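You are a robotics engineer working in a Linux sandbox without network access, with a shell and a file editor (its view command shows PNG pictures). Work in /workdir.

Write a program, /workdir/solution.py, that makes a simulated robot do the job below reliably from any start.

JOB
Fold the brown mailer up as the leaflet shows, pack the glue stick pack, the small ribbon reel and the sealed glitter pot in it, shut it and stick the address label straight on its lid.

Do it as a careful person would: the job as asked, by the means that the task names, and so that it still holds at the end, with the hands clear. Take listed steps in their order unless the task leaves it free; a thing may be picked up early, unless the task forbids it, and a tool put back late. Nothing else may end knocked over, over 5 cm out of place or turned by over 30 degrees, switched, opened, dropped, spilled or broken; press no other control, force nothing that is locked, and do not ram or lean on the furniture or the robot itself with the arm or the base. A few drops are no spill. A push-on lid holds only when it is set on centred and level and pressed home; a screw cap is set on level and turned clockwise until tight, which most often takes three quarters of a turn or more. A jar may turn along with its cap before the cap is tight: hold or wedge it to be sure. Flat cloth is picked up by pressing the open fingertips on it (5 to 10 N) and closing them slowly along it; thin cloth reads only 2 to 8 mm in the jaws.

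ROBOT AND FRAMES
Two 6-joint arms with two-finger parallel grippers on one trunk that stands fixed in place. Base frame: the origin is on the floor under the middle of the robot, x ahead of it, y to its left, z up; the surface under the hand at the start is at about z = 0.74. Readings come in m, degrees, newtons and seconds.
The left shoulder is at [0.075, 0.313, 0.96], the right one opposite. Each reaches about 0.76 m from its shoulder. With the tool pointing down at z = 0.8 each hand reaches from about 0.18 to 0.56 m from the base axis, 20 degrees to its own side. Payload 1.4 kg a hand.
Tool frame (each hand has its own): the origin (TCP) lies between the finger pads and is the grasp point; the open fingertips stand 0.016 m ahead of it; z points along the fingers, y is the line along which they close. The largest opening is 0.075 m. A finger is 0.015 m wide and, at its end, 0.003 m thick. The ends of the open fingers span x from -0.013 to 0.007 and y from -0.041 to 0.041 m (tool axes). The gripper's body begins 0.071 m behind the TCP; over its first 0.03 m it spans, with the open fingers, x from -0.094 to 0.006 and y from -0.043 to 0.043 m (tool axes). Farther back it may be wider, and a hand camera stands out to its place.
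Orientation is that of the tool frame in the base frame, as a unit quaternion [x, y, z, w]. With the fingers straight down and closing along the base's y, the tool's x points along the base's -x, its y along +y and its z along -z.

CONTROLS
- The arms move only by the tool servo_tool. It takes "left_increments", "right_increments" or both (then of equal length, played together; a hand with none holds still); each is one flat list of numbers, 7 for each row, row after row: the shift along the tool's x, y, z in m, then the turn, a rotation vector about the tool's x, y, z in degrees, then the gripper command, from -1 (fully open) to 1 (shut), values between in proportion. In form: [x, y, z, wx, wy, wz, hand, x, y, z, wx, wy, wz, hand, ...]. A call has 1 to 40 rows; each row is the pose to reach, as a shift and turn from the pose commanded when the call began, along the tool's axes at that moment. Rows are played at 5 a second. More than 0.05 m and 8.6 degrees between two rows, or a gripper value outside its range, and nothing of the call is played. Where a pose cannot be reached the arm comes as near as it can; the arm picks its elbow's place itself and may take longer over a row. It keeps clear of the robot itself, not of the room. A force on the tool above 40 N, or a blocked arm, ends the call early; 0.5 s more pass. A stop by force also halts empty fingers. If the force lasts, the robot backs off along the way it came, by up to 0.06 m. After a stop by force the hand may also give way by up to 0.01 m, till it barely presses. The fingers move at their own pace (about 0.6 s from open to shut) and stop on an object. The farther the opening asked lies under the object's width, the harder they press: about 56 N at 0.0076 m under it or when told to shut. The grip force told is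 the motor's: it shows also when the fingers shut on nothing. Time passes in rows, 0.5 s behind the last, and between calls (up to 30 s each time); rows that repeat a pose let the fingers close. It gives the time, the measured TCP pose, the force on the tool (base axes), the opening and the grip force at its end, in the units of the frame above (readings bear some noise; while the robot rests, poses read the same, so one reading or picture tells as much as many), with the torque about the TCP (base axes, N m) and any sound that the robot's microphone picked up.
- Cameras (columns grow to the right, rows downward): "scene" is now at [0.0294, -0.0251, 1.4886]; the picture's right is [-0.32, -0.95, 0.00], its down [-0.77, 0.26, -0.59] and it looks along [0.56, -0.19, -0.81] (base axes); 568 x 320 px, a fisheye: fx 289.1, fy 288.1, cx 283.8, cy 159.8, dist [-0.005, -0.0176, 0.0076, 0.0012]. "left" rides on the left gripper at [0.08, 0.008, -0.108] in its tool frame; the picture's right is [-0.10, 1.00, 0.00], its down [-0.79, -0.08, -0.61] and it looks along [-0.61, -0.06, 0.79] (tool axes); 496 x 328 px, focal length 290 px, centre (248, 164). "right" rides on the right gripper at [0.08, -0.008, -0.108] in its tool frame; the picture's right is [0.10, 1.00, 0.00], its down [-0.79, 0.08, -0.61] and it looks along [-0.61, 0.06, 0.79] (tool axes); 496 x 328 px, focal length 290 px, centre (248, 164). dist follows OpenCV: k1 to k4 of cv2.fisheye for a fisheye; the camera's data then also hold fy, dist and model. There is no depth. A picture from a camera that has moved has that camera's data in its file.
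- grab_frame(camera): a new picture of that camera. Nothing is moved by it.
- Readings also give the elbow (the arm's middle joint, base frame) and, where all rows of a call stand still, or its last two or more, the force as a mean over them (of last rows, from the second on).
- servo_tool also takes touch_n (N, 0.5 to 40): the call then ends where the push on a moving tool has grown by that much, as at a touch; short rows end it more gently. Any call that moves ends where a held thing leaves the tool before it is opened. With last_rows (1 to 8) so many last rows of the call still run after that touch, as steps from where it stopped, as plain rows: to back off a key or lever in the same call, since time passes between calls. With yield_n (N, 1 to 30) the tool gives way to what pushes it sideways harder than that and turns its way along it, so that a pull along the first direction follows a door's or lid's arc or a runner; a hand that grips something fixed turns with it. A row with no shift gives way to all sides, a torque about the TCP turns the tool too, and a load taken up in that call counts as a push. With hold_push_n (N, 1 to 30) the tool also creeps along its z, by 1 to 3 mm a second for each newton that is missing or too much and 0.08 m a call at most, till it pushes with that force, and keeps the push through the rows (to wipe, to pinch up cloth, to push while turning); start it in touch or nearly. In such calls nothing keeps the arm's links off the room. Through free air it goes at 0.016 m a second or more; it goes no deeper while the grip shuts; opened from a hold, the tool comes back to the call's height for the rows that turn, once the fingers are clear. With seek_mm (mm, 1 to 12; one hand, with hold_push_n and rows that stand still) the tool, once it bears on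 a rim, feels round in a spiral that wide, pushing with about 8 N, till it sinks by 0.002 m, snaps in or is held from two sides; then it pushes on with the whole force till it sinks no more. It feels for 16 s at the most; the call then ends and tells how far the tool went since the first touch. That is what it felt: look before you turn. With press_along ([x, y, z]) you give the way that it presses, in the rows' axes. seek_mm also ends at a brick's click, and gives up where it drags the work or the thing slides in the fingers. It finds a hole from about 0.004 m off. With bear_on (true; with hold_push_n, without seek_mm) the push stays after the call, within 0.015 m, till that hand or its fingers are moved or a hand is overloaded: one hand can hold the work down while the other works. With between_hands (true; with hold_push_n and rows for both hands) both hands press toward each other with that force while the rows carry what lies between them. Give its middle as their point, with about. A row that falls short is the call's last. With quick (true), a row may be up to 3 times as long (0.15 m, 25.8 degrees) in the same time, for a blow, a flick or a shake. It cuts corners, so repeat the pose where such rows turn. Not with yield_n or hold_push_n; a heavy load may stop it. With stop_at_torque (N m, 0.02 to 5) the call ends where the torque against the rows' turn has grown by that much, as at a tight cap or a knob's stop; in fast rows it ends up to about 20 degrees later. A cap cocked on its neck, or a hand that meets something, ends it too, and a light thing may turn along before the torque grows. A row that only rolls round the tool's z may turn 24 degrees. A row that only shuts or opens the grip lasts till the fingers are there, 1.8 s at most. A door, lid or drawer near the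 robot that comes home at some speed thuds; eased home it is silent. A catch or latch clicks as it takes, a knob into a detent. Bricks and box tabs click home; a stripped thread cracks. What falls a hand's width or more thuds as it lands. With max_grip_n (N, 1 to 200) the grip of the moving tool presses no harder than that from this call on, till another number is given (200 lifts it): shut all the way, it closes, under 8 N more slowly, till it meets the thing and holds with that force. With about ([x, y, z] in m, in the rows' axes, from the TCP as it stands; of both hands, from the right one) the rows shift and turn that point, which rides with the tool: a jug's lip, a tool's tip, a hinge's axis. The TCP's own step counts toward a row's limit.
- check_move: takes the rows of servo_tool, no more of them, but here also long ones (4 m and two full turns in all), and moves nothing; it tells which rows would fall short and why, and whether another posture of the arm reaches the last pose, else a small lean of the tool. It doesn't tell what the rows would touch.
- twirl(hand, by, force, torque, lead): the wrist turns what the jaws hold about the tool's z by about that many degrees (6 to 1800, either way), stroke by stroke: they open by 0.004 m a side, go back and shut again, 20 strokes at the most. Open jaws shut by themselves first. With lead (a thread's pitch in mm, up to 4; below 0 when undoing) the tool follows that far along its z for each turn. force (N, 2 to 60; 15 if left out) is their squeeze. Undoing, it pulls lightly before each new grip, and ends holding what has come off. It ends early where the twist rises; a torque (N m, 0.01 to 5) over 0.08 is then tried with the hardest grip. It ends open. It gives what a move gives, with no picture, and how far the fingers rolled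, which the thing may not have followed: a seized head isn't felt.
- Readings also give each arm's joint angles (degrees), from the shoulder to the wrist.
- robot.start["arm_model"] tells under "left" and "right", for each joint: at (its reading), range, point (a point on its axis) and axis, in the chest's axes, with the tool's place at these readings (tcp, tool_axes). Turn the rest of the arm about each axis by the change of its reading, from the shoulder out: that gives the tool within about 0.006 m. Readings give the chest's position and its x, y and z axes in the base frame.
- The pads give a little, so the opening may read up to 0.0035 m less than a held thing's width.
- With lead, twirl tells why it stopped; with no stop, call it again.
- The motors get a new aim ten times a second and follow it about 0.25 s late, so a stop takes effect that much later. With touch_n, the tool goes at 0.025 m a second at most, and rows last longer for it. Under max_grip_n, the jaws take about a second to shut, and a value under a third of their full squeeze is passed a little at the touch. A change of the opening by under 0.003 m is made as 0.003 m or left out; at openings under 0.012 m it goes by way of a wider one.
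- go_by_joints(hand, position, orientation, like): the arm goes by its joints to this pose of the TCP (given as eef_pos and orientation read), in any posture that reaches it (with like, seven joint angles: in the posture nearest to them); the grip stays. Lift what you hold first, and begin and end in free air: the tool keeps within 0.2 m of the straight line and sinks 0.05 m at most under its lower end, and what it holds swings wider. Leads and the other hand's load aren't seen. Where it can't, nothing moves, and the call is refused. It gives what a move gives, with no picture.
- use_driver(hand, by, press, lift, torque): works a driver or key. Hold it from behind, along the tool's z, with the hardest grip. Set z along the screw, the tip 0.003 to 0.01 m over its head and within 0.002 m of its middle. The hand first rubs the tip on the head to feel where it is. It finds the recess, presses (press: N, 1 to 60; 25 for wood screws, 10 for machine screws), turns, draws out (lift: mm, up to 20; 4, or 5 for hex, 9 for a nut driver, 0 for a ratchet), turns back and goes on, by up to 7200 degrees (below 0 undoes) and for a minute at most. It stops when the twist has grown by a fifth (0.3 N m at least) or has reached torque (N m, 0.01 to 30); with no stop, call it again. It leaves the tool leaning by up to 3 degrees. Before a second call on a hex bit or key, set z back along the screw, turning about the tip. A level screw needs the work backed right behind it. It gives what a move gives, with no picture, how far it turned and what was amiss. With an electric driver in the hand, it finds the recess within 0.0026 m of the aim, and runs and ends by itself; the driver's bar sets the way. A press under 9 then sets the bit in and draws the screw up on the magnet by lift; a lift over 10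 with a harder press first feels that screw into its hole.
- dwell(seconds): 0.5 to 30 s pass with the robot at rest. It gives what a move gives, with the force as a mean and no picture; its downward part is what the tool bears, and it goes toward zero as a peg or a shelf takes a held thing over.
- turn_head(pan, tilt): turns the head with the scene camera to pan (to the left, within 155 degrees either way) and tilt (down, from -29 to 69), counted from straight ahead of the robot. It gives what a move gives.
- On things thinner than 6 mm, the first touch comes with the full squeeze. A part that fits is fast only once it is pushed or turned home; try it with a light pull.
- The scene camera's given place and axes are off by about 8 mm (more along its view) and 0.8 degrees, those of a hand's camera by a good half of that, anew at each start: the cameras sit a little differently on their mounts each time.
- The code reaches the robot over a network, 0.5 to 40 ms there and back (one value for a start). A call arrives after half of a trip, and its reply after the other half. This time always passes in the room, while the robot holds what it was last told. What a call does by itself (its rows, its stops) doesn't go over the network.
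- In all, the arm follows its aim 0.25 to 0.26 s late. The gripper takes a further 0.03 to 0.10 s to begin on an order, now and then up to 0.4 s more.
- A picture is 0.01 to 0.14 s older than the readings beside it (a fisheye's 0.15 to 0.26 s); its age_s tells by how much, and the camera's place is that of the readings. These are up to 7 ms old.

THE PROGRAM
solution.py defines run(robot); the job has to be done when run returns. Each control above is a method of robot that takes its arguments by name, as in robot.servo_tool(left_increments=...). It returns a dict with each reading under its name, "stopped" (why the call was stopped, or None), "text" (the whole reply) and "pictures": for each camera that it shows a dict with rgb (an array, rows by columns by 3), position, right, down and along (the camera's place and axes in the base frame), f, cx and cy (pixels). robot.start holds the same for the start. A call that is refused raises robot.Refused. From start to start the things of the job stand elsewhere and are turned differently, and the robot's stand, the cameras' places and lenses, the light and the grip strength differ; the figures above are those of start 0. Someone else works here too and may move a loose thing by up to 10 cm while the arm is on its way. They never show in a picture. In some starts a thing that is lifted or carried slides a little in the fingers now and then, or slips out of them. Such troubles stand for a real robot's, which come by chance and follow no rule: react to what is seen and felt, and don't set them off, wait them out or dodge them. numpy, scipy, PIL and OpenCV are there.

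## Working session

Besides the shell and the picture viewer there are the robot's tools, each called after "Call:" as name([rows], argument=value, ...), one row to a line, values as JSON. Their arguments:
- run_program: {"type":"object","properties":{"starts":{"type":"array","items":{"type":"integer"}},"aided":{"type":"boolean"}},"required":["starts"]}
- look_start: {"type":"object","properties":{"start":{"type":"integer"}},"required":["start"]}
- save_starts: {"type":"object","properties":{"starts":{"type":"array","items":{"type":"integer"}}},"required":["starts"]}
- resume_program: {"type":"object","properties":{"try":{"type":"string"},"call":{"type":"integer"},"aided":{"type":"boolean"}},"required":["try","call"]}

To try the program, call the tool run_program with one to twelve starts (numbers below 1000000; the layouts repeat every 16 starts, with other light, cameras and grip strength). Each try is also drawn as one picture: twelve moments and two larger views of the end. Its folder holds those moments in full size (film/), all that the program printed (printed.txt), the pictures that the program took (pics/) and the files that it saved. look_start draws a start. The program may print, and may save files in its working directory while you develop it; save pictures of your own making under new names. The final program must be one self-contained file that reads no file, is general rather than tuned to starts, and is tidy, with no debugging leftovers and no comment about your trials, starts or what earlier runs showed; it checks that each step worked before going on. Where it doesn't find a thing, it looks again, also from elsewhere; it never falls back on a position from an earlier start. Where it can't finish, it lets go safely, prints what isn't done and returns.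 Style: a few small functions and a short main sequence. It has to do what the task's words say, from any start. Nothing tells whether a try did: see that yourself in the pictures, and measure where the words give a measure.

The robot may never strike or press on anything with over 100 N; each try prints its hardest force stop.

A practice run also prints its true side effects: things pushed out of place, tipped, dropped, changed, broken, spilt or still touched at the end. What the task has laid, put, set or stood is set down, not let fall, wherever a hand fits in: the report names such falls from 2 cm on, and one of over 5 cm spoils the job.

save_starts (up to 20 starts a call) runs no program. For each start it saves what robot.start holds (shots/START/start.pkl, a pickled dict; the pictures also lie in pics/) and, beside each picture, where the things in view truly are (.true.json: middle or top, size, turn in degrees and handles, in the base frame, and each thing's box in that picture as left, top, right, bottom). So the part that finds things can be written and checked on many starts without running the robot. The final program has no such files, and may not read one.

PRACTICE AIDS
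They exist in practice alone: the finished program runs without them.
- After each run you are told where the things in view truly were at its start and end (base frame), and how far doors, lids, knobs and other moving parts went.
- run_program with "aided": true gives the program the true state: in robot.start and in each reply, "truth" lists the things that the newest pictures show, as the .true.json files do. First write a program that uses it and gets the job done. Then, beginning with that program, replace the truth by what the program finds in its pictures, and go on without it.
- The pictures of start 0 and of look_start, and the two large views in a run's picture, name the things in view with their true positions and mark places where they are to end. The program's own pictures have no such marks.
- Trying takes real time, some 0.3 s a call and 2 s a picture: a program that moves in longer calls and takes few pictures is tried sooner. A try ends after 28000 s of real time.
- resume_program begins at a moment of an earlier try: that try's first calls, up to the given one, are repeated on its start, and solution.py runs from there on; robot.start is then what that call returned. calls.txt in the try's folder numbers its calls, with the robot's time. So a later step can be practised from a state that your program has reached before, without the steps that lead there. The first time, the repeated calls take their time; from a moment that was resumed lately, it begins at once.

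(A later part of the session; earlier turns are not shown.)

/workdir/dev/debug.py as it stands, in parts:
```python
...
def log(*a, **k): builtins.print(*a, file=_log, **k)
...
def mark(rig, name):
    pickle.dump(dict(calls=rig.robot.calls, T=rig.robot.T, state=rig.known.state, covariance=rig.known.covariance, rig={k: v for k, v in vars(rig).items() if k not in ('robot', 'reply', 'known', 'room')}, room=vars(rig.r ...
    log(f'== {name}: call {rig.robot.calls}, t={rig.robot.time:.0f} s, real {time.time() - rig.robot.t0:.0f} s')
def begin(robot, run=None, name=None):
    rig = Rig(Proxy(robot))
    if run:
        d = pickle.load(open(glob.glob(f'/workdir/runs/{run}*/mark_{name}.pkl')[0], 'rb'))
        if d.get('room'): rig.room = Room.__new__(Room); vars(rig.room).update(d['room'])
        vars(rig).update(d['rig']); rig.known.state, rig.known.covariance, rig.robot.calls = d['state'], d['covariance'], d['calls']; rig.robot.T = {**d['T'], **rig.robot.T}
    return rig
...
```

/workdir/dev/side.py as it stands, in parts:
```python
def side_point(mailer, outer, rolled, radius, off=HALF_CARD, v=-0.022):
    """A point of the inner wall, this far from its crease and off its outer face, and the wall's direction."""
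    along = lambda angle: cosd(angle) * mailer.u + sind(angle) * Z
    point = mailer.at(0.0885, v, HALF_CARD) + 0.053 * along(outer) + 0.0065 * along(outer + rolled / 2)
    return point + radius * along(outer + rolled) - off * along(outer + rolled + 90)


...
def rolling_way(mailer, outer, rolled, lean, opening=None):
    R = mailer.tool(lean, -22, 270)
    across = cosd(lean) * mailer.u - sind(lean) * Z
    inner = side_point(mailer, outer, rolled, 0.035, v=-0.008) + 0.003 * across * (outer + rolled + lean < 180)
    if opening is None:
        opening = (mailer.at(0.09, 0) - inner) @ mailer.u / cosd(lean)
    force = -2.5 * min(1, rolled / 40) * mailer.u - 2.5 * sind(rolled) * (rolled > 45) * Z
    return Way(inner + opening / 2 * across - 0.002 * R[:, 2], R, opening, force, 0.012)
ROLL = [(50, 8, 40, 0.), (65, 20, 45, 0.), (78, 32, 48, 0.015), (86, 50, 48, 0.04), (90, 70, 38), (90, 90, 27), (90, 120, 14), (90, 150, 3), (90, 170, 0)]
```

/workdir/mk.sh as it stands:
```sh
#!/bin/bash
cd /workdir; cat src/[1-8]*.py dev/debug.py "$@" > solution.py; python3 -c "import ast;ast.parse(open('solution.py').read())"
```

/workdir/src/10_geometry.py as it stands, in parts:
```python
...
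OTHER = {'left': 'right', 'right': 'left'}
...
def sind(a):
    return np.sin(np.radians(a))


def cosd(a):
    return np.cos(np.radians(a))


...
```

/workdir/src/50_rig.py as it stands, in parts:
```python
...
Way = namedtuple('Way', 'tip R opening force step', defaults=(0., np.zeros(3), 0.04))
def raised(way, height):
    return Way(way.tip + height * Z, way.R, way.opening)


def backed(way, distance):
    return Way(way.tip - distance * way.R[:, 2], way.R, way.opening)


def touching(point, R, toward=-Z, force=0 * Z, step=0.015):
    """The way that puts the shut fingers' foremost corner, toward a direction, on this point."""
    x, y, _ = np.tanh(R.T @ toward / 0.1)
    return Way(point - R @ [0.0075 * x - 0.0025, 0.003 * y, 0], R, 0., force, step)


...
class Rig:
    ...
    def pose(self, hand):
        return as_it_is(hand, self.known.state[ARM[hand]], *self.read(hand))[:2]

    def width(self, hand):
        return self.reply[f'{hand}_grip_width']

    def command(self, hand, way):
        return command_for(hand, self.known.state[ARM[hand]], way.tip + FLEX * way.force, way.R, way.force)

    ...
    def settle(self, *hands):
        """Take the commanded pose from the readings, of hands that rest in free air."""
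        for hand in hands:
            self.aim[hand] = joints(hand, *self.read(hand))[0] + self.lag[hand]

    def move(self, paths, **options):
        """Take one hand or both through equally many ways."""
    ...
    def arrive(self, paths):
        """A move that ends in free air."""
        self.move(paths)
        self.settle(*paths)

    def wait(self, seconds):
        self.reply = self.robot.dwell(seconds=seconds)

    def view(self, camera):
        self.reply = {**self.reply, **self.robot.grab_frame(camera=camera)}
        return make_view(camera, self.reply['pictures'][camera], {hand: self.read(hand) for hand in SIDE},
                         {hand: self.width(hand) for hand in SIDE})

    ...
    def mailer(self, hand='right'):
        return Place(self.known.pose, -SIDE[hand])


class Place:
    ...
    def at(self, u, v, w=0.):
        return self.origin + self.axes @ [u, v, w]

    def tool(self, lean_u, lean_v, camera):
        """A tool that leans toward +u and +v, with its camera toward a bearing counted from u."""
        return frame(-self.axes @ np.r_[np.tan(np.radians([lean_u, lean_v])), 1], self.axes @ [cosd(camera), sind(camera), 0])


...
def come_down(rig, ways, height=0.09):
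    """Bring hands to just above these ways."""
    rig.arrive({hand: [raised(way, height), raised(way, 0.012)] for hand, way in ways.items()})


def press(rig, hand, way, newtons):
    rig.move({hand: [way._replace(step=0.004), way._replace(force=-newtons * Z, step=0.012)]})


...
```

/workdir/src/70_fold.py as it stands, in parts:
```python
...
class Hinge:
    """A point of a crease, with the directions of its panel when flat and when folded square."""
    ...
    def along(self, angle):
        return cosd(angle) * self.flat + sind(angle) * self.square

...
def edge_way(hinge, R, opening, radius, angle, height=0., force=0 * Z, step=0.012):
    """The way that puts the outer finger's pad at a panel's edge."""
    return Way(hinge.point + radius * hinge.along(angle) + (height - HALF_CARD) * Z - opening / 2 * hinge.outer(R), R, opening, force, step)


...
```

Call:
resume_program(try="041_start9", call=97, aided=true)

```text
start 9: the program ran to its end; ended at 311 s after 21 calls; force stops 0; side effects: order box is still touched; picture: runs/043_start9/film.png
truly, at the start (base frame, m): brown mailer middle [0.428, 0.02, 0.741], turned -122.0 degrees; glue stick pack middle [0.567, 0.437, 0.757], turned -169.0 degrees; brown mailer inside top [0.431, 0.018, 0.743], turned -122.0 degrees; small ribbon reel middle [0.495, 0.286, 0.764], turned 36.0 degrees; sealed glitter pot middle [0.448, 0.405, 0.765], turned 146.0 degrees; address label middle [0.488, -0.289, 0.815], turned -122.0 degrees; label feeder middle [0.527, -0.314, 0.777], turned -122.0 degrees; brown mailer right inner wall middle [0.336, -0.128, 0.741], turned to -0.0 degrees (shut 90.0, open 0.0); brown mailer right wall top middle [0.351, -0.103, 0.741], turned to -0.0 degrees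 (shut 90.0, open 0.0); order parts board middle [0.49, 0.346, 0.746], turned -90.0 degrees; brown mailer right back ear middle [0.436, -0.112, 0.741], turned to 0.0 degrees (shut 90.0, open 0.0); brown mailer right outer wall middle [0.367, -0.078, 0.741], turned to -0.0 degrees (shut 90.0, open 0.0); brown mailer right lid wing middle [0.509, -0.144, 0.741], turned to 0.0 degrees (shut 90.0, open 0.0); brown mailer right front ear middle [0.306, -0.031, 0.741], turned to -0.0 degrees (shut 90.0, open 0.0)
truly, at the end (base frame, m): brown mailer middle [0.402, -0.016, 0.741], turned -89.0 degrees; brown mailer inside top [0.406, -0.016, 0.743], turned -89.0 degrees; small ribbon reel middle [0.495, 0.286, 0.764], turned 36.0 degrees; sealed glitter pot middle [0.448, 0.405, 0.765], turned 146.0 degrees; address label middle [0.483, -0.293, 0.815], turned -119.0 degrees; brown mailer front wall middle [0.349, -0.016, 0.768], turned to 85.9 degrees (shut 90.0, open 0.0); brown mailer back wall middle [0.464, -0.015, 0.766], turned to 68.0 degrees (shut 90.0, open 0.0); brown mailer left outer wall middle [0.401, 0.099, 0.742], turned to 0.4 degrees (shut 90.0, open 0.0); brown mailer left front ear middle [0.344, 0.09, 0.766], turned to -9.9 degrees (shut 90.0, open 0.0); brown mailer left back ear middle [0.462, 0.092, 0.765], turned to -1.1 degrees (shut 90.0, open 0.0); brown mailer right front ear middle [0.372, -0.1, 0.768], turned to 93.9 degrees (shut 90.0, open 0.0); brown mailer right back ear middle [0.443, -0.098, 0.773], turned to 96.2 degrees (shut 90.0, open 0.0); brown mailer left wall top middle [0.401, 0.129, 0.742], turned to -0.0 degrees (shut 90.0, open 0.0); brown mailer lid middle [0.491, -0.015, 0.837], turned to 0.8 degrees (shut 90.0, open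 0.0); brown mailer right inner wall middle [0.404, -0.189, 0.746], turned to 11.8 degrees (shut 90.0, open 0.0); brown mailer right wall top middle [0.403, -0.161, 0.742], turned to -1.6 degrees (shut 90.0, open 0.0)
truly, parts that move: brown mailer right inner wall turns from 90 (shut) to 0 (open) degrees: -0 at the start, -0 to 32.9 on the way, 11.8 at the end; brown mailer right wall top turns from 90 (shut) to 0 (open) degrees: -0 at the start, -3 to 13.7 on the way, -1.6 at the end; brown mailer right back ear turns from 90 (shut) to 0 (open) degrees: 0 at the start, -1.2 to 161.2 on the way, 96.2 at the end; brown mailer right outer wall turns from 90 (shut) to 0 (open) degrees: -0 at the start, -0.1 to 0.7 on the way, 0.2 at the end; brown mailer right lid wing turns from 90 (shut) to 0 (open) degrees: 0 at the start, 0 to 0.3 on the way, 0.2 at the end; brown mailer right front ear turns from 90 (shut) to 0 (open) degrees: -0 at the start, -10 to 157.5 on the way, 93.9 at the end; brown mailer left inner wall turns from 90 (shut) to 0 (open) degrees: -0 at the start, -0 to -0 on the way, -0 at the end; brown mailer left front ear turns from 90 (shut) to 0 (open) degrees: -10 at the start, -10 to -9.9 on the way, -9.9 at the end
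```

```bash
cd /workdir; cat $(ls -d runs/* | tail -1)/log.txt | cut -c1-240
```

```text
99 press: l(-25 -6 -5) e(-9 -9 -11) F(-2 -2 27) w0 | (401 -16 741) -89 t0 back=68 front=86 LfrontE=-10 RbackE=96 RfrontE=94
100 arrive: r(200 -23 18) e(6 3 5) F(-2 1 0) w30 | (402 -16 741) -89 t0 back=68 front=86 LfrontE=-10 RbackE=96 RfrontE=94
101 lift_edge: r(193 -26 1) e(-1 0 5) F(1 1 6) w30 | (402 -16 741) -89 t0 back=68 front=86 LfrontE=-10 RbackE=96 RfrontE=94
102 lift_edge: r(167 -26 36) e(21 -0 -17) F(9 1 6) w31 | (402 -16 741) -89 t0 back=68 front=86 LfrontE=-10 RbackE=96 RfrontE=94 Rinner=29 Rtop=14
103 wait 9 | (402 -16 741) -89 t0 back=68 front=86 LfrontE=-10 RbackE=96 RfrontE=94 Rinner=33 Rtop=10
104 test: r(187 -27 26) e(-2 -1 -4) F(-1 0 -2) w30 | (402 -16 741) -89 t0 back=68 front=86 LfrontE=-10 RbackE=96 RfrontE=94 Rinner=16
== lifted: call 104, t=286 s, real 75 s
105 test: r(171 -25 15) e(-2 -0 -0) F(1 -0 1) w40 | (402 -16 741) -89 t0 back=68 front=86 LfrontE=-10 RbackE=96 RfrontE=94 Rinner=8 Rtop=-3
106 test: r(148 -23 22) e(-17 1 5) F(1 1 -1) w40 | (402 -16 741) -89 t0 back=68 front=86 LfrontE=-10 RbackE=96 RfrontE=94 Rinner=12 Rtop=-2
107 test: r(141 -22 35) e(-17 2 5) F(0 -0 -2) w40 | (402 -16 741) -89 t0 back=68 front=86 LfrontE=-10 RbackE=96 RfrontE=94 Rinner=12 Rtop=-2
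108 test: r(131 -23 48) e(-17 2 7) F(-1 -2 -1) w40 | (402 -16 741) -89 t0 back=68 front=86 LfrontE=-10 RbackE=96 RfrontE=94 Rinner=12 Rtop=-2
109 test: r(148 -25 36) e(-17 0 6) F(1 -1 0) w0 | (402 -16 741) -89 t0 back=68 front=86 LfrontE=-10 RbackE=96 RfrontE=94 Rinner=12 Rtop=-2
110 test: r(145 -23 56) e(-10 3 3) F(1 1 -0) w0 | (402 -16 741) -89 t0 back=68 front=86 LfrontE=-10 RbackE=96 RfrontE=94 Rinner=12 Rtop=-2
111 test: r(119 -22 79) e(-15 4 3) F(-1 0 -1) w0 | (402 -16 741) -89 t0 back=68 front=86 LfrontE=-10 RbackE=96 RfrontE=94 Rinner=12 Rtop=-2
112 test: r(88 -22 92) e(-20 4 4) F(-0 -1 -1) w0 | (402 -16 741) -89 t0 back=68 front=86 LfrontE=-10 RbackE=96 RfrontE=94
113 test: r(56 -23 89) e(-24 3 -3) F(3 -4 -0) w0 | (402 -16 741) -89 t0 back=68 front=86 LfrontE=-10 RbackE=96 RfrontE=94
114 wait 10 | (402 -16 741) -89 t0 back=68 front=86 LfrontE=-10 RbackE=96 RfrontE=94
115 test: r(132 -26 78) e(-4 0 -1) F(-1 0 -0) w0 | (402 -16 741) -89 t0 back=68 front=86 LfrontE=-10 RbackE=96 RfrontE=94 Rinner=12 Rtop=-2
116 arrive: r(151 -28 111) e(-4 1 -3) F(-0 0 -2) w30 | (402 -16 741) -89 t0 back=68 front=86 LfrontE=-10 RbackE=96 RfrontE=94 Rinner=12
== raised: call 116, t=311 s, real 133 s
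```

```bash
cd /workdir && cat > dev/r10.py <<'EOF'
def test(robot):
    rig = begin(robot, '041', 'pushed')
    hand = 'right'; mailer = rig.mailer(hand); other = rig.mailer(OTHER[hand])
    press(rig, OTHER[hand], touching(other.at(0.02, 0, 0.003), other.tool(35, -15, -10)), 22)
    hinge, R = Hinge(rig, f'{hand} top', -0.026), mailer.tool(7, -5, 270)
    way = lambda *args, **options: edge_way(hinge, R, 0.06, *args, **options)
    radius = 0.0555
    come_down(rig, {hand: way(radius + 0.012, 0)})
    rig.move({hand: [way(radius + 0.012, 0, -0.005, step=0.004)]})
    floor = (rig.pose(hand)[0] - way(radius, 0).tip)[2]
    lifted = lambda a, lift, newtons: way(radius, a, floor, lift * hinge.along(a + 90) - newtons * hinge.along(a))
    rig.move({hand: [way(radius + 0.012, 0, floor), way(radius - 0.004, 0, floor - 0.001, step=0.004), way(radius, 0, floor, -11 * hinge.flat - Z)]
              + [lifted(a, 3 * min(1, a / 20), 11) for a in (10, 20, 30, 40, 50)]})
    for lift in 3.5, 4, 4.5, 5:
        d = rig.pose(hand)[0] - way(0, 0, floor).tip
        angle = np.degrees(np.arctan2(d[2], d @ hinge.flat)); log('angle', round(angle), 'r', round(1000 * np.linalg.norm(d)))
        if angle > 52: break
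        rig.move({hand: [lifted(55, lift, 10)]})
    rig.move({hand: [lifted(42, 1.5, 7), lifted(30, 0, 3), lifted(22, 0, 0), way(radius + 0.012, 18), way(radius + 0.012, 0, floor, step=0.004)]})
    mark(rig, 'lifted')

    def under(angle, lean, depth, opening, newtons=3):
        R, across = mailer.tool(lean, -5, 270), cosd(lean) * mailer.u - sind(lean) * Z
        return Way(side_point(mailer, 0, angle, 0.049, v=-0.026) + depth * R[:, 2] - opening / 2 * across, R, opening, -newtons * across, 0.008)
    for st in (20, 8, 0.016, 0.06), (32, 17, 0.016, 0.05), (45, 26, 0.017, 0.035), (58, 32, 0.018, 0.022):
        rig.move({hand: [under(*st)]})
    rig.move({hand: [under(58, 32, 0.018, o) for o in (0.018, 0.014, 0.01, 0.005, 0, 0, 0)]})
    if rig.width(hand) < 0.001: return
    def grip(outer, rolled, newtons):
        return Way(side_point(mailer, outer, rolled, 0.031, 0, -0.026), mailer.tool(90 - outer - rolled, -5, 270), 0, newtons * (cosd(outer) * Z - sind(outer) * mailer.u), 0.012)
    for st in (20, 48, 2), (45, 35, 2.5), (70, 20, 3), (92, 8, 3.5):
        rig.move({hand: [grip(*st)]})
    rig.wait(10)
    rig.move({hand: [grip(70, 8, 1.5), grip(55, 8, 0)]})
    w = grip(55, 8, 0)._replace(opening=0.03)
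    rig.arrive({hand: [w, w, w, backed(w, 0.04)]})
    mark(rig, 'raised')
    rig.view('scene'); rig.view(hand)
EOF
./mk.sh dev/side.py dev/r10.py
```

```text
(no output)
```

Call:
resume_program(try="041_start9", call=97, aided=true)

```text
start 9: the program ran to its end; ended at 305 s after 23 calls; force stops 0; side effects: order box is still touched; picture: runs/044_start9/film.png
truly, at the start (base frame, m): brown mailer middle [0.428, 0.02, 0.741], turned -122.0 degrees; glue stick pack middle [0.567, 0.437, 0.757], turned -169.0 degrees; brown mailer inside top [0.431, 0.018, 0.743], turned -122.0 degrees; small ribbon reel middle [0.495, 0.286, 0.764], turned 36.0 degrees; sealed glitter pot middle [0.448, 0.405, 0.765], turned 146.0 degrees; address label middle [0.488, -0.289, 0.815], turned -122.0 degrees; label feeder middle [0.527, -0.314, 0.777], turned -122.0 degrees; brown mailer right inner wall middle [0.336, -0.128, 0.741], turned to -0.0 degrees (shut 90.0, open 0.0); brown mailer right wall top middle [0.351, -0.103, 0.741], turned to -0.0 degrees (shut 90.0, open 0.0); order parts board middle [0.49, 0.346, 0.746], turned -90.0 degrees; brown mailer right back ear middle [0.436, -0.112, 0.741], turned to 0.0 degrees (shut 90.0, open 0.0); brown mailer right outer wall middle [0.367, -0.078, 0.741], turned to -0.0 degrees (shut 90.0, open 0.0); brown mailer right lid wing middle [0.509, -0.144, 0.741], turned to 0.0 degrees (shut 90.0, open 0.0); brown mailer right front ear middle [0.306, -0.031, 0.741], turned to -0.0 degrees (shut 90.0, open 0.0)
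truly, at the end (base frame, m): brown mailer middle [0.402, -0.017, 0.741], turned -89.0 degrees; brown mailer inside top [0.406, -0.017, 0.743], turned -89.0 degrees; address label middle [0.483, -0.293, 0.815], turned -119.0 degrees; brown mailer front wall middle [0.348, -0.017, 0.768], turned to 84.8 degrees (shut 90.0, open 0.0); brown mailer right inner wall middle [0.404, -0.152, 0.812], turned to 18.5 degrees (shut 90.0, open 0.0); brown mailer back wall middle [0.464, -0.016, 0.766], turned to 68.0 degrees (shut 90.0, open 0.0); brown mailer left outer wall middle [0.401, 0.098, 0.742], turned to 0.4 degrees (shut 90.0, open 0.0); brown mailer right wall top middle [0.403, -0.14, 0.786], turned to -1.1 degrees (shut 90.0, open 0.0); brown mailer left front ear middle [0.343, 0.089, 0.766], turned to -9.9 degrees (shut 90.0, open 0.0); brown mailer left back ear middle [0.462, 0.091, 0.765], turned to -1.1 degrees (shut 90.0, open 0.0); brown mailer right front ear middle [0.371, -0.101, 0.769], turned to 94.0 degrees (shut 90.0, open 0.0); brown mailer right back ear middle [0.443, -0.099, 0.773], turned to 96.2 degrees (shut 90.0, open 0.0); brown mailer left wall top middle [0.401, 0.128, 0.742], turned to -0.0 degrees (shut 90.0, open 0.0); brown mailer right outer wall middle [0.403, -0.122, 0.762], turned to 51.6 degrees (shut 90.0, open 0.0); brown mailer lid middle [0.492, -0.016, 0.837], turned to 0.8 degrees (shut 90.0, open 0.0); brown mailer right lid wing middle [0.493, -0.112, 0.838], turned to 0.2 degrees (shut 90.0, open 0.0)
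truly, parts that move: brown mailer right inner wall turns from 90 (shut) to 0 (open) degrees: -0 at the start, -0 to 59.9 on the way, 18.5 at the end; brown mailer right wall top turns from 90 (shut) to 0 (open) degrees: -0 at the start, -3.5 to 14.7 on the way, -1.1 at the end; brown mailer right back ear turns from 90 (shut) to 0 (open) degrees: 0 at the start, 0 to 96.3 on the way, 96.2 at the end; brown mailer right outer wall turns from 90 (shut) to 0 (open) degrees: -0 at the start, -0.1 to 91.2 on the way, 51.6 at the end; brown mailer right lid wing turns from 90 (shut) to 0 (open) degrees: 0 at the start, 0 to 0.2 on the way, 0.2 at the end; brown mailer right front ear turns from 90 (shut) to 0 (open) degrees: -0 at the start, -0 to 100.7 on the way, 94 at the end; brown mailer front wall turns from 90 (shut) to 0 (open) degrees: 86 at the start, 84.8 to 86 on the way, 84.8 at the end; brown mailer back wall turns from 90 (shut) to 0 (open) degrees: 68 at the start, 68 to 68 on the way, 68 at the end
```

```bash
cd /workdir; cat $(ls -d runs/* | tail -1)/log.txt | sed 's/LfrontE=-10//' | cut -c1-240
```

```text
99 press: l(-26 -4 -4) e(-9 -7 -10) F(-2 -2 25) w0 | (401 -16 741) -89 t0 back=68 front=86  RbackE=96 RfrontE=94
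100 arrive: r(185 -24 20) e(6 2 4) F(-1 1 1) w60 | (401 -16 741) -89 t0 back=68 front=86  RbackE=96 RfrontE=94
101 test: r(179 -25 3) e(-0 1 4) F(1 1 5) w60 | (402 -16 741) -89 t0 back=68 front=86  RbackE=96 RfrontE=94
102 test: r(154 -28 34) e(7 -2 -11) F(11 -0 5) w61 | (402 -16 741) -89 t0 back=68 front=86  RbackE=96 RfrontE=94 Rinner=23 Rtop=15
angle 36 r 53
103 test: r(151 -28 38) e(7 -2 -10) F(9 1 6) w61 | (402 -16 741) -89 t0 back=68 front=86  RbackE=96 RfrontE=94 Rinner=31 Rtop=13
angle 42 r 53
104 test: r(145 -28 43) e(1 -2 -5) F(9 -1 7) w61 | (402 -16 741) -89 t0 back=68 front=86  RbackE=96 RfrontE=94 Rinner=44 Rtop=9
angle 50 r 52
105 test: r(137 -28 49) e(-7 -2 1) F(7 1 9) w61 | (402 -16 741) -89 t0 back=68 front=86  RbackE=96 RfrontE=94 Rinner=60 Rtop=5
angle 62 r 53
106 test: r(177 -26 3) e(-2 -0 0) F(-1 -3 4) w60 | (402 -16 741) -89 t0 back=68 front=86  RbackE=96 RfrontE=94 Rinner=22
== lifted: call 106, t=279 s, real 52 s
107 test: r(162 -26 6) e(-0 -1 -0) F(5 -3 1) w61 | (402 -16 741) -89 t0 back=68 front=86  RbackE=96 RfrontE=94 Rinner=25
108 test: r(155 -26 20) e(-6 -1 -0) F(1 1 -0) w50 | (402 -16 741) -89 t0 back=68 front=86  RbackE=96 RfrontE=94 Rinner=38 Rtop=4
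109 test: r(147 -24 34) e(-13 0 4) F(0 -2 0) w35 | (402 -16 741) -89 t0 back=68 front=86  RbackE=96 RfrontE=94 Rinner=42 Router=9 Rtop=6
110 test: r(147 -25 38) e(-9 0 2) F(0 -0 0) w22 | (402 -16 741) -89 t0 back=68 front=86  RbackE=96 RfrontE=94 Rinner=42 Router=13 Rtop=7
111 test: r(156 -25 32) e(-9 -0 2) F(1 -0 -0) w2 | (402 -16 741) -89 t0 back=68 front=86  RbackE=96 RfrontE=94 Rinner=38 Router=14 Rtop=6
112 test: r(146 -25 50) e(-9 1 -3) F(-1 -1 -2) w2 | (402 -16 741) -89 t0 back=68 front=86  RbackE=96 RfrontE=94 Rinner=31 Router=31 Rtop=4
113 test: r(123 -25 71) e(-12 1 -4) F(-0 3 -5) w2 | (402 -16 741) -90 t0 back=68 front=86  RbackE=96 RfrontE=94 Rinner=20 Router=58
114 test: r(98 -25 80) e(-10 1 -9) F(4 -2 -6) w2 | (402 -16 741) -90 t0 back=68 front=86  RbackE=96 RfrontE=94 Rinner=11 Router=80 Rtop=-2
115 test: r(81 -26 80) e(0 0 -11) F(7 -2 -3) w2 | (402 -16 741) -90 t0 back=68 front=86  RbackE=96 RfrontE=96 Rinner=11 Router=91
116 wait 10 | (402 -16 741) -90 t0 back=68 front=85  RbackE=96 RfrontE=101 Rinner=10 Router=91
117 test: r(131 -23 69) e(-6 3 -9) F(-3 5 -6) w2 | (402 -17 741) -89 t0 back=68 front=85  RbackE=96 RfrontE=94 Rinner=9 Router=58 Rtop=-4
118 arrive: r(152 -29 110) e(-2 0 -4) F(-1 -0 -1) w30 | (402 -17 741) -89 t0 back=68 front=85  RbackE=96 RfrontE=94 Rinner=18 Router=52
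== raised: call 118, t=305 s, real 118 s
```

```bash
cd /workdir && cat > dev/r11.py <<'EOF'
def test(robot):
    rig = begin(robot, '044', 'raised')
    hand = 'right'; mailer = rig.mailer(hand)
    rig.settle(hand)
    first = rolling_way(mailer, 42, 10, 40, 0.)._replace(force=0 * Z)
    rig.arrive({hand: [raised(first, 0.05)._replace(tip=first.tip + 0.05 * Z + 0.02 * mailer.u), backed(first, 0.02), first]})
    for st in ROLL[1:]:
        rig.move({hand: [rolling_way(mailer, *st)]})
        if st[1] == 90: rig.view(hand)
    mark(rig, 'rolled')
    w = rolling_way(mailer, 90, 180, 0)
    for o in 0.009, 0.005, 0:
        rig.move({hand: [w._replace(opening=o)] * 3})
    rig.view(hand)
    rig.move({hand: [w._replace(opening=0.02, force=0 * Z)] * 3})
    rig.arrive({hand: [backed(w._replace(opening=0.025), 0.07)]})
    rig.view(hand); rig.view('scene')
    mark(rig, 'side')
EOF
./mk.sh dev/side.py dev/r11.py
```

```text
(no output)
```

Call:
resume_program(try="044_start9", call=118, aided=true)

```text
start 9: the program ran to its end; ended at 331 s after 18 calls; force stops 0; side effects: order box is still touched; order box right inner is still touched; picture: runs/045_start9/film.png
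truly, at the start (base frame, m): brown mailer middle [0.428, 0.02, 0.741], turned -122.0 degrees; glue stick pack middle [0.567, 0.437, 0.757], turned -169.0 degrees; brown mailer inside top [0.431, 0.018, 0.743], turned -122.0 degrees; small ribbon reel middle [0.495, 0.286, 0.764], turned 36.0 degrees; sealed glitter pot middle [0.448, 0.405, 0.765], turned 146.0 degrees; address label middle [0.488, -0.289, 0.815], turned -122.0 degrees; label feeder middle [0.527, -0.314, 0.777], turned -122.0 degrees; brown mailer right inner wall middle [0.336, -0.128, 0.741], turned to -0.0 degrees (shut 90.0, open 0.0); brown mailer right wall top middle [0.351, -0.103, 0.741], turned to -0.0 degrees (shut 90.0, open 0.0); order parts board middle [0.49, 0.346, 0.746], turned -90.0 degrees; brown mailer right back ear middle [0.436, -0.112, 0.741], turned to 0.0 degrees (shut 90.0, open 0.0); brown mailer right outer wall middle [0.367, -0.078, 0.741], turned to -0.0 degrees (shut 90.0, open 0.0); brown mailer right lid wing middle [0.509, -0.144, 0.741], turned to 0.0 degrees (shut 90.0, open 0.0); brown mailer right front ear middle [0.306, -0.031, 0.741], turned to -0.0 degrees (shut 90.0, open 0.0)
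truly, at the end (base frame, m): brown mailer middle [0.403, -0.017, 0.741], turned -89.0 degrees; brown mailer inside top [0.407, -0.016, 0.743], turned -89.0 degrees; address label middle [0.483, -0.293, 0.815], turned -119.0 degrees; brown mailer right inner wall middle [0.405, -0.107, 0.811], turned to 72.4 degrees (shut 90.0, open 0.0); brown mailer front wall middle [0.349, -0.017, 0.768], turned to 84.6 degrees (shut 90.0, open 0.0); brown mailer right wall top middle [0.405, -0.127, 0.793], turned to 6.6 degrees (shut 90.0, open 0.0); brown mailer back wall middle [0.465, -0.016, 0.766], turned to 68.0 degrees (shut 90.0, open 0.0); brown mailer right front ear middle [0.373, -0.1, 0.769], turned to 94.2 degrees (shut 90.0, open 0.0); brown mailer right outer wall middle [0.405, -0.116, 0.766], turned to 66.1 degrees (shut 90.0, open 0.0); brown mailer left outer wall middle [0.401, 0.098, 0.742], turned to 0.4 degrees (shut 90.0, open 0.0); brown mailer left front ear middle [0.344, 0.089, 0.766], turned to -9.9 degrees (shut 90.0, open 0.0); brown mailer left back ear middle [0.463, 0.092, 0.765], turned to -1.0 degrees (shut 90.0, open 0.0); brown mailer right back ear middle [0.445, -0.098, 0.773], turned to 96.3 degrees (shut 90.0, open 0.0); brown mailer left wall top middle [0.401, 0.128, 0.742], turned to -0.0 degrees (shut 90.0, open 0.0); brown mailer lid middle [0.493, -0.015, 0.837], turned to 0.8 degrees (shut 90.0, open 0.0); brown mailer right lid wing middle [0.494, -0.111, 0.838], turned to 0.2 degrees (shut 90.0, open 0.0)
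truly, parts that move: brown mailer right inner wall turns from 90 (shut) to 0 (open) degrees: -0 at the start, -0 to 108.3 on the way, 72.4 at the end; brown mailer right wall top turns from 90 (shut) to 0 (open) degrees: -0 at the start, -3.5 to 19.2 on the way, 6.6 at the end; brown mailer right back ear turns from 90 (shut) to 0 (open) degrees: 0 at the start, 0 to 101.1 on the way, 96.3 at the end; brown mailer right outer wall turns from 90 (shut) to 0 (open) degrees: -0 at the start, -0.1 to 94.3 on the way, 66.1 at the end; brown mailer right lid wing turns from 90 (shut) to 0 (open) degrees: 0 at the start, 0 to 0.2 on the way, 0.2 at the end; brown mailer right front ear turns from 90 (shut) to 0 (open) degrees: -0 at the start, -0 to 148.2 on the way, 94.2 at the end; brown mailer front wall turns from 90 (shut) to 0 (open) degrees: 86 at the start, 83.9 to 86 on the way, 84.6 at the end; brown mailer back wall turns from 90 (shut) to 0 (open) degrees: 68 at the start, 68 to 68 on the way, 68 at the end
```

```bash
cd /workdir; cat $(ls -d runs/* | tail -1)/log.txt | sed 's/LfrontE=-10//' | cut -c1-240; tail -25 runs/044*/calls.txt | cut -c1-100
```

```text
119 arrive: r(158 -11 67) e(-1 -2 -1) F(-1 -3 0) w0 | (402 -17 741) -89 t0 back=68 front=85  RbackE=96 RfrontE=94 Rinner=18 Router=52
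120 test: r(118 -8 92) e(-3 0 3) F(0 -0 -1) w0 | (402 -17 741) -89 t0 back=68 front=85  RbackE=96 RfrontE=94 Rinner=24 Router=65
121 test: r(91 -6 93) e(-6 3 6) F(1 -1 1) w15 | (402 -17 741) -89 t0 back=68 front=85  RbackE=96 RfrontE=94 Rinner=29 Router=80 Rtop=3
122 test: r(75 -9 79) e(-5 -0 6) F(1 0 4) w40 | (402 -17 741) -89 t0 back=68 front=85  RbackE=96 RfrontE=94 Rinner=35 Router=90 Rtop=5
123 test: r(70 -9 69) e(-3 -0 9) F(5 -2 7) w48 | (402 -17 741) -89 t0 back=68 front=84  RbackE=96 RfrontE=121 Rinner=46 Router=92 Rtop=9
124 test: r(66 -8 66) e(-5 0 14) F(5 -2 10) w48 | (402 -17 741) -89 t0 back=68 front=84  RbackE=99 RfrontE=139 Rinner=54 Router=94 Rtop=12
126 test: r(66 -8 60) e(-5 0 21) F(6 -7 15) w40 | (402 -17 741) -89 t0 back=68 front=84  RbackE=100 RfrontE=146 Rinner=63 Router=94 Rtop=18
127 test: r(71 -8 55) e(-5 1 28) F(4 -9 18) w27 | (402 -17 741) -89 t0 back=68 front=84  RbackE=100 RfrontE=148 Rinner=81 Router=94 Rtop=19
128 test: r(75 -8 55) e(-7 1 32) F(5 -6 18) w19 | (402 -17 741) -89 t0 back=68 front=84  RbackE=101 RfrontE=148 Rinner=93 Router=94 Rtop=17
== rolled: call 128, t=316 s, real 26 s
129 test: r(76 -8 55) e(-9 1 33) F(5 -6 19) w17 | (402 -17 741) -89 t0 back=68 front=84  RbackE=101 RfrontE=147 Rinner=101 Router=94 Rtop=9
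130 test: r(76 -7 55) e(-9 2 33) F(5 -6 19) w17 | (403 -17 741) -89 t0 back=68 front=84  RbackE=100 RfrontE=145 Rinner=105 Router=94 Rtop=5
131 test: r(76 -7 55) e(-9 2 33) F(6 -6 20) w17 | (403 -16 741) -89 t0 back=68 front=84  RbackE=99 RfrontE=142 Rinner=108 Router=94
133 test: r(79 -4 53) e(-6 5 32) F(2 -5 17) w21 | (403 -16 741) -89 t0 back=68 front=85  RbackE=97 RfrontE=132 Rinner=100 Router=93 Rtop=12
134 arrive: r(87 -29 88) e(2 6 1) F(-1 2 -0) w25 | (403 -17 741) -89 t0 back=68 front=85  RbackE=96 RfrontE=94 Rinner=72 Router=66 Rtop=7
== side: call 136, t=0 s, real 69 s
96 252.7 s servo_tool
97 254.6 s servo_tool
98 263.2 s servo_tool
99 265.0 s servo_tool
100 268.1 s servo_tool
101 269.8 s servo_tool
102 273.6 s servo_tool
103 274.3 s servo_tool
104 275.0 s servo_tool
105 275.7 s servo_tool
106 279.4 s servo_tool
107 281.0 s servo_tool
108 282.1 s servo_tool
109 283.0 s servo_tool
110 284.2 s servo_tool
111 286.1 s servo_tool
112 287.3 s servo_tool
113 288.5 s servo_tool
114 289.7 s servo_tool
115 290.8 s servo_tool
116 301.3 s dwell
117 303.3 s servo_tool
118 305.0 s servo_tool
119 305.0 s grab_frame
120 305.0 s grab_frame
```

```bash
cd /workdir && cat > dev/r11.py <<'EOF'
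def rolling_way(mailer, outer, rolled, lean, opening, newtons, inward=0.):
    R = mailer.tool(lean, -22, 270)
    across = cosd(lean) * mailer.u - sind(lean) * Z
    inner = side_point(mailer, outer, rolled, 0.035, v=-0.008) + 0.003 * across * (outer + rolled + lean < 180)
    force = newtons * (cosd(outer + rolled) * Z - max(0, sind(outer + rolled)) * mailer.u) - inward * mailer.u
    return Way(inner + opening / 2 * across - 0.002 * R[:, 2], R, opening, force, 0.012)
ROLL = [(65, 25, 35, 0.02, 1), (73, 45, 25, 0.045, 2), (75, 70, 20, 0.06, 3.5), (75, 95, 15, 0.062, 4.5), (77, 120, 10, 0.056, 5), (80, 140, 6, 0.044, 5), (84, 160, 3, 0.028, 5, 1), (87, 172, 0, 0.017, 5, 2)]

def test(robot):
    rig = begin(robot, '044', 'raised')
    hand = 'right'; mailer = rig.mailer(hand)
    rig.settle(hand)
    first = rolling_way(mailer, 42, 10, 40, 0., 0)
    rig.arrive({hand: [raised(first, 0.05)._replace(tip=first.tip + 0.05 * Z + 0.02 * mailer.u), backed(first, 0.02), first]})
    for st in ROLL:
        rig.move({hand: [rolling_way(mailer, *st)]})
    mark(rig, 'rolled')
    w = rolling_way(mailer, 88, 180, 0, 0.0095, 2, 2)
    for o in 0.009, 0.005, 0:
        rig.move({hand: [w._replace(opening=o)] * 3})
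    rig.view(hand)
    rig.move({hand: [w._replace(opening=0.02, force=0 * Z)] * 3})
    rig.arrive({hand: [backed(w._replace(opening=0.025), 0.07)]})
    rig.view(hand); rig.view('scene')
    mark(rig, 'side')
EOF
./mk.sh dev/side.py dev/r11.py
```

```text
(no output)
```

Call:
resume_program(try="044_start9", call=118, aided=true)

```text
start 9: the program ran to its end; ended at 321 s after 17 calls; force stops 0; side effects: order box is still touched; picture: runs/046_start9/film.png
truly, at the start (base frame, m): brown mailer middle [0.428, 0.02, 0.741], turned -122.0 degrees; glue stick pack middle [0.567, 0.437, 0.757], turned -169.0 degrees; brown mailer inside top [0.431, 0.018, 0.743], turned -122.0 degrees; small ribbon reel middle [0.495, 0.286, 0.764], turned 36.0 degrees; sealed glitter pot middle [0.448, 0.405, 0.765], turned 146.0 degrees; address label middle [0.488, -0.289, 0.815], turned -122.0 degrees; label feeder middle [0.527, -0.314, 0.777], turned -122.0 degrees; brown mailer right inner wall middle [0.336, -0.128, 0.741], turned to -0.0 degrees (shut 90.0, open 0.0); brown mailer right wall top middle [0.351, -0.103, 0.741], turned to -0.0 degrees (shut 90.0, open 0.0); order parts board middle [0.49, 0.346, 0.746], turned -90.0 degrees; brown mailer right back ear middle [0.436, -0.112, 0.741], turned to 0.0 degrees (shut 90.0, open 0.0); brown mailer right outer wall middle [0.367, -0.078, 0.741], turned to -0.0 degrees (shut 90.0, open 0.0); brown mailer right lid wing middle [0.509, -0.144, 0.741], turned to 0.0 degrees (shut 90.0, open 0.0); brown mailer right front ear middle [0.306, -0.031, 0.741], turned to -0.0 degrees (shut 90.0, open 0.0)
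truly, at the end (base frame, m): brown mailer middle [0.402, -0.017, 0.741], turned -89.0 degrees; brown mailer inside top [0.406, -0.017, 0.743], turned -89.0 degrees; address label middle [0.483, -0.293, 0.815], turned -119.0 degrees; brown mailer right inner wall middle [0.404, -0.121, 0.807], turned to 68.9 degrees (shut 90.0, open 0.0); brown mailer front wall middle [0.348, -0.018, 0.768], turned to 84.8 degrees (shut 90.0, open 0.0); brown mailer back wall middle [0.464, -0.016, 0.766], turned to 68.3 degrees (shut 90.0, open 0.0); brown mailer right front ear middle [0.372, -0.101, 0.769], turned to 92.7 degrees (shut 90.0, open 0.0); brown mailer right wall top middle [0.404, -0.139, 0.787], turned to 15.9 degrees (shut 90.0, open 0.0); brown mailer left outer wall middle [0.401, 0.098, 0.742], turned to 0.4 degrees (shut 90.0, open 0.0); brown mailer right outer wall middle [0.404, -0.122, 0.763], turned to 52.2 degrees (shut 90.0, open 0.0); brown mailer left front ear middle [0.344, 0.089, 0.766], turned to -9.9 degrees (shut 90.0, open 0.0); brown mailer left back ear middle [0.462, 0.091, 0.765], turned to -1.1 degrees (shut 90.0, open 0.0); brown mailer right back ear middle [0.443, -0.102, 0.773], turned to 88.3 degrees (shut 90.0, open 0.0); brown mailer left wall top middle [0.401, 0.128, 0.742], turned to -0.0 degrees (shut 90.0, open 0.0); brown mailer lid middle [0.491, -0.016, 0.837], turned to 0.8 degrees (shut 90.0, open 0.0); brown mailer right lid wing middle [0.492, -0.112, 0.838], turned to 0.2 degrees (shut 90.0, open 0.0)
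truly, parts that move: brown mailer right inner wall turns from 90 (shut) to 0 (open) degrees: -0 at the start, -0 to 126 on the way, 68.9 at the end; brown mailer right wall top turns from 90 (shut) to 0 (open) degrees: -0 at the start, -1.1 to 34.7 on the way, 15.9 at the end; brown mailer right back ear turns from 90 (shut) to 0 (open) degrees: 0 at the start, 0 to 96.2 on the way, 88.3 at the end; brown mailer right outer wall turns from 90 (shut) to 0 (open) degrees: -0 at the start, -0 to 90.7 on the way, 52.2 at the end; brown mailer right lid wing turns from 90 (shut) to 0 (open) degrees: 0 at the start, 0 to 0.2 on the way, 0.2 at the end; brown mailer right front ear turns from 90 (shut) to 0 (open) degrees: -0 at the start, -0 to 94 on the way, 92.7 at the end; brown mailer front wall turns from 90 (shut) to 0 (open) degrees: 84.8 at the start, 84.8 to 84.8 on the way, 84.8 at the end; brown mailer back wall turns from 90 (shut) to 0 (open) degrees: 68 at the start, 67.7 to 68.4 on the way, 68.3 at the end
```

```bash
cd /workdir; cat $(ls -d runs/* | tail -1)/log.txt | sed 's/LfrontE=-10//' | cut -c1-240
```

```text
119 arrive: r(158 -11 67) e(-1 -2 -1) F(-1 -3 0) w0 | (402 -17 741) -89 t0 back=68 front=85  RbackE=96 RfrontE=94 Rinner=18 Router=52
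120 test: r(124 -7 86) e(-2 1 2) F(1 0 -0) w20 | (402 -17 741) -89 t0 back=68 front=85  RbackE=96 RfrontE=94 Rinner=24 Router=67
121 test: r(107 -8 84) e(-6 1 2) F(0 -1 0) w45 | (402 -17 741) -89 t0 back=68 front=85  RbackE=96 RfrontE=94 Rinner=30 Router=81 Rtop=3
122 test: r(98 -10 72) e(-6 -1 2) F(1 -1 3) w60 | (402 -17 741) -89 t0 back=68 front=85  RbackE=96 RfrontE=94 Rinner=40 Router=90 Rtop=6
123 test: r(92 -10 59) e(-3 -1 -0) F(-1 0 5) w63 | (402 -17 741) -89 t0 back=68 front=85  RbackE=96 RfrontE=94 Rinner=63 Router=91 Rtop=14
124 test: r(91 -10 44) e(1 -2 -2) F(-0 -1 2) w56 | (402 -17 741) -89 t0 back=68 front=85  RbackE=96 RfrontE=94 Rinner=106 Router=91 Rtop=13
125 test: r(83 -10 34) e(-3 -1 -2) F(1 -2 3) w44 | (402 -17 741) -89 t0 back=68 front=85  RbackE=90 RfrontE=94 Rinner=125 Router=90 Rtop=10
126 test: r(76 -9 34) e(-9 -0 8) F(2 -2 7) w27 | (402 -17 741) -89 t0 back=68 front=85  RbackE=90 RfrontE=94 Rinner=126 Router=90 Rtop=13
127 test: r(77 -9 33) e(-8 -0 10) F(4 -3 7) w23 | (402 -17 741) -89 t0 back=68 front=85  RbackE=90 RfrontE=94 Rinner=122 Router=90 Rtop=23
== rolled: call 127, t=315 s, real 23 s
128 test: r(78 -9 33) e(-7 -0 11) F(3 -3 6) w21 | (402 -17 741) -89 t0 back=68 front=85  RbackE=89 RfrontE=93 Rinner=119 Router=90 Rtop=31
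129 test: r(79 -9 33) e(-7 -0 11) F(3 -4 6) w21 | (402 -17 741) -89 t0 back=68 front=85  RbackE=89 RfrontE=93 Rinner=118 Router=90 Rtop=33
130 test: r(79 -9 33) e(-7 -0 11) F(4 -4 6) w20 | (402 -17 741) -89 t0 back=68 front=85  RbackE=89 RfrontE=93 Rinner=117 Router=90 Rtop=34
132 test: r(81 -8 33) e(-5 1 12) F(-0 -1 6) w20 | (402 -17 741) -89 t0 back=68 front=85  RbackE=89 RfrontE=93 Rinner=116 Router=90 Rtop=35
133 arrive: r(87 -31 88) e(2 4 1) F(-1 2 -1) w25 | (402 -17 741) -89 t0 back=68 front=85  RbackE=88 RfrontE=93 Rinner=69 Router=52 Rtop=16
== side: call 135, t=0 s, real 43 s
```

```bash
cd /workdir
cat > dev/r11.py <<'EOF'
def rolling_way(mailer, outer, rolled, lean, opening, newtons, inward=0.):
    R = mailer.tool(lean, -22, 270)
    across = cosd(lean) * mailer.u - sind(lean) * Z
    inner = side_point(mailer, outer, rolled, 0.035, v=-0.008) + 0.003 * across * (outer + rolled + lean < 180)
    force = newtons * (cosd(outer + rolled) * Z - max(0, sind(outer + rolled)) * mailer.u) - inward * mailer.u
    return Way(inner + opening / 2 * across - 0.002 * R[:, 2], R, opening, force, 0.012)
ROLL = [(68, 50, 25, 0.035, 1), (75, 70, 20, 0.055, 2.5), (77, 95, 15, 0.062, 3.5), (78, 120, 10, 0.056, 4), (80, 140, 6, 0.044, 4), (84, 160, 3, 0.028, 4, 1), (87, 172, 0, 0.017, 4, 2)]

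def test(robot):
    rig = begin(robot, '044', 'raised')
    hand = 'right'; mailer = rig.mailer(hand)
    rig.aim[hand] = rig.command(hand, Way(side_point(mailer, 92, 8, 0.031, 0, -0.026), mailer.tool(-10, -5, 270), 0, 3.5 * (cosd(92) * Z - sind(92) * mailer.u)))[0]
    rig.robot.calls = 116
    R = mailer.tool(3, -12, 270)
    def crease(outer, rolled, radius, newtons, opening=0.05):
        normal = cosd(outer + rolled) * Z - sind(outer + rolled) * mailer.u
        return Way(side_point(mailer, outer, rolled, radius, v=-0.015) - opening / 2 * mailer.u, R, opening, newtons * normal, 0.012)
    rig.move({hand: [crease(88, 8, 0.031, 1, o) for o in (0, 0.01, 0.02, 0.03, 0.04, 0.05)]})
    rig.move({hand: [crease(88, 12, 0.015, 1.5)]})
    for a in 30, 45, 60, 75:
        rig.move({hand: [crease(92, a, 0.015, min(6, a / 6))]})
    rig.wait(3)
    last = crease(55, 35, 0.03, 0)
    rig.move({hand: [crease(85, 55, 0.015, 3), crease(70, 45, 0.02, 1), last]})
    first = rolling_way(mailer, 45, 25, 30, 0.02, 0)
    rig.arrive({hand: [raised(last, 0.04), raised(first, 0.045), first]})
    mark(rig, 'creased')
    for st in ROLL:
        rig.move({hand: [rolling_way(mailer, *st)]})
    mark(rig, 'rolled')
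    w = rolling_way(mailer, 88, 180, 0, 0.0095, 2, 2)
    for o in 0.009, 0:
        rig.move({hand: [w._replace(opening=o)] * 3})
    rig.move({hand: [w._replace(opening=0.02, force=0 * Z)] * 3})
    rig.arrive({hand: [backed(w._replace(opening=0.025), 0.07)]})
    mark(rig, 'side')
    rig.view(hand)
EOF
./mk.sh dev/side.py dev/r11.py
```

```text
(no output)
```

Call:
resume_program(try="044_start9", call=116, aided=true)

```text
start 9: the program ran to its end; ended at 329 s after 21 calls; force stops 0; side effects: order box is still touched; picture: runs/047_start9/film.png
truly, at the start (base frame, m): brown mailer middle [0.428, 0.02, 0.741], turned -122.0 degrees; glue stick pack middle [0.567, 0.437, 0.757], turned -169.0 degrees; brown mailer inside top [0.431, 0.018, 0.743], turned -122.0 degrees; small ribbon reel middle [0.495, 0.286, 0.764], turned 36.0 degrees; sealed glitter pot middle [0.448, 0.405, 0.765], turned 146.0 degrees; address label middle [0.488, -0.289, 0.815], turned -122.0 degrees; label feeder middle [0.527, -0.314, 0.777], turned -122.0 degrees; brown mailer right inner wall middle [0.336, -0.128, 0.741], turned to -0.0 degrees (shut 90.0, open 0.0); brown mailer right wall top middle [0.351, -0.103, 0.741], turned to -0.0 degrees (shut 90.0, open 0.0); order parts board middle [0.49, 0.346, 0.746], turned -90.0 degrees; brown mailer right back ear middle [0.436, -0.112, 0.741], turned to 0.0 degrees (shut 90.0, open 0.0); brown mailer right outer wall middle [0.367, -0.078, 0.741], turned to -0.0 degrees (shut 90.0, open 0.0); brown mailer right lid wing middle [0.509, -0.144, 0.741], turned to 0.0 degrees (shut 90.0, open 0.0); brown mailer right front ear middle [0.306, -0.031, 0.741], turned to -0.0 degrees (shut 90.0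, open 0.0)
truly, at the end (base frame, m): brown mailer middle [0.402, -0.016, 0.741], turned -90.0 degrees; brown mailer inside top [0.406, -0.016, 0.743], turned -90.0 degrees; address label middle [0.483, -0.293, 0.815], turned -119.0 degrees; brown mailer right inner wall middle [0.403, -0.121, 0.807], turned to 68.8 degrees (shut 90.0, open 0.0); brown mailer front wall middle [0.348, -0.016, 0.768], turned to 84.8 degrees (shut 90.0, open 0.0); brown mailer back wall middle [0.463, -0.016, 0.766], turned to 68.3 degrees (shut 90.0, open 0.0); brown mailer right front ear middle [0.371, -0.1, 0.769], turned to 92.7 degrees (shut 90.0, open 0.0); brown mailer right wall top middle [0.403, -0.138, 0.787], turned to 15.2 degrees (shut 90.0, open 0.0); brown mailer left outer wall middle [0.401, 0.099, 0.742], turned to 0.4 degrees (shut 90.0, open 0.0); brown mailer right outer wall middle [0.403, -0.121, 0.763], turned to 52.1 degrees (shut 90.0, open 0.0); brown mailer left front ear middle [0.344, 0.091, 0.766], turned to -9.9 degrees (shut 90.0, open 0.0); brown mailer left back ear middle [0.463, 0.092, 0.765], turned to -1.0 degrees (shut 90.0, open 0.0); brown mailer right back ear middle [0.443, -0.101, 0.773], turned to 87.9 degrees (shut 90.0, open 0.0); brown mailer left wall top middle [0.401, 0.129, 0.742], turned to -0.0 degrees (shut 90.0, open 0.0); brown mailer lid middle [0.491, -0.015, 0.837], turned to 0.8 degrees (shut 90.0, open 0.0); brown mailer right lid wing middle [0.492, -0.112, 0.838], turned to 0.2 degrees (shut 90.0, open 0.0)
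truly, parts that move: brown mailer right inner wall turns from 90 (shut) to 0 (open) degrees: -0 at the start, -0 to 125 on the way, 68.8 at the end; brown mailer right wall top turns from 90 (shut) to 0 (open) degrees: -0 at the start, -1.8 to 35.1 on the way, 15.2 at the end; brown mailer right back ear turns from 90 (shut) to 0 (open) degrees: 0 at the start, 0 to 96.3 on the way, 87.9 at the end; brown mailer right outer wall turns from 90 (shut) to 0 (open) degrees: -0 at the start, -0.1 to 91.2 on the way, 52.1 at the end; brown mailer right lid wing turns from 90 (shut) to 0 (open) degrees: 0 at the start, 0 to 0.2 on the way, 0.2 at the end; brown mailer right front ear turns from 90 (shut) to 0 (open) degrees: -0 at the start, -0 to 100.7 on the way, 92.7 at the end; brown mailer front wall turns from 90 (shut) to 0 (open) degrees: 86 at the start, 84.8 to 86 on the way, 84.8 at the end; brown mailer back wall turns from 90 (shut) to 0 (open) degrees: 68 at the start, 67.8 to 68.3 on the way, 68.3 at the end
```

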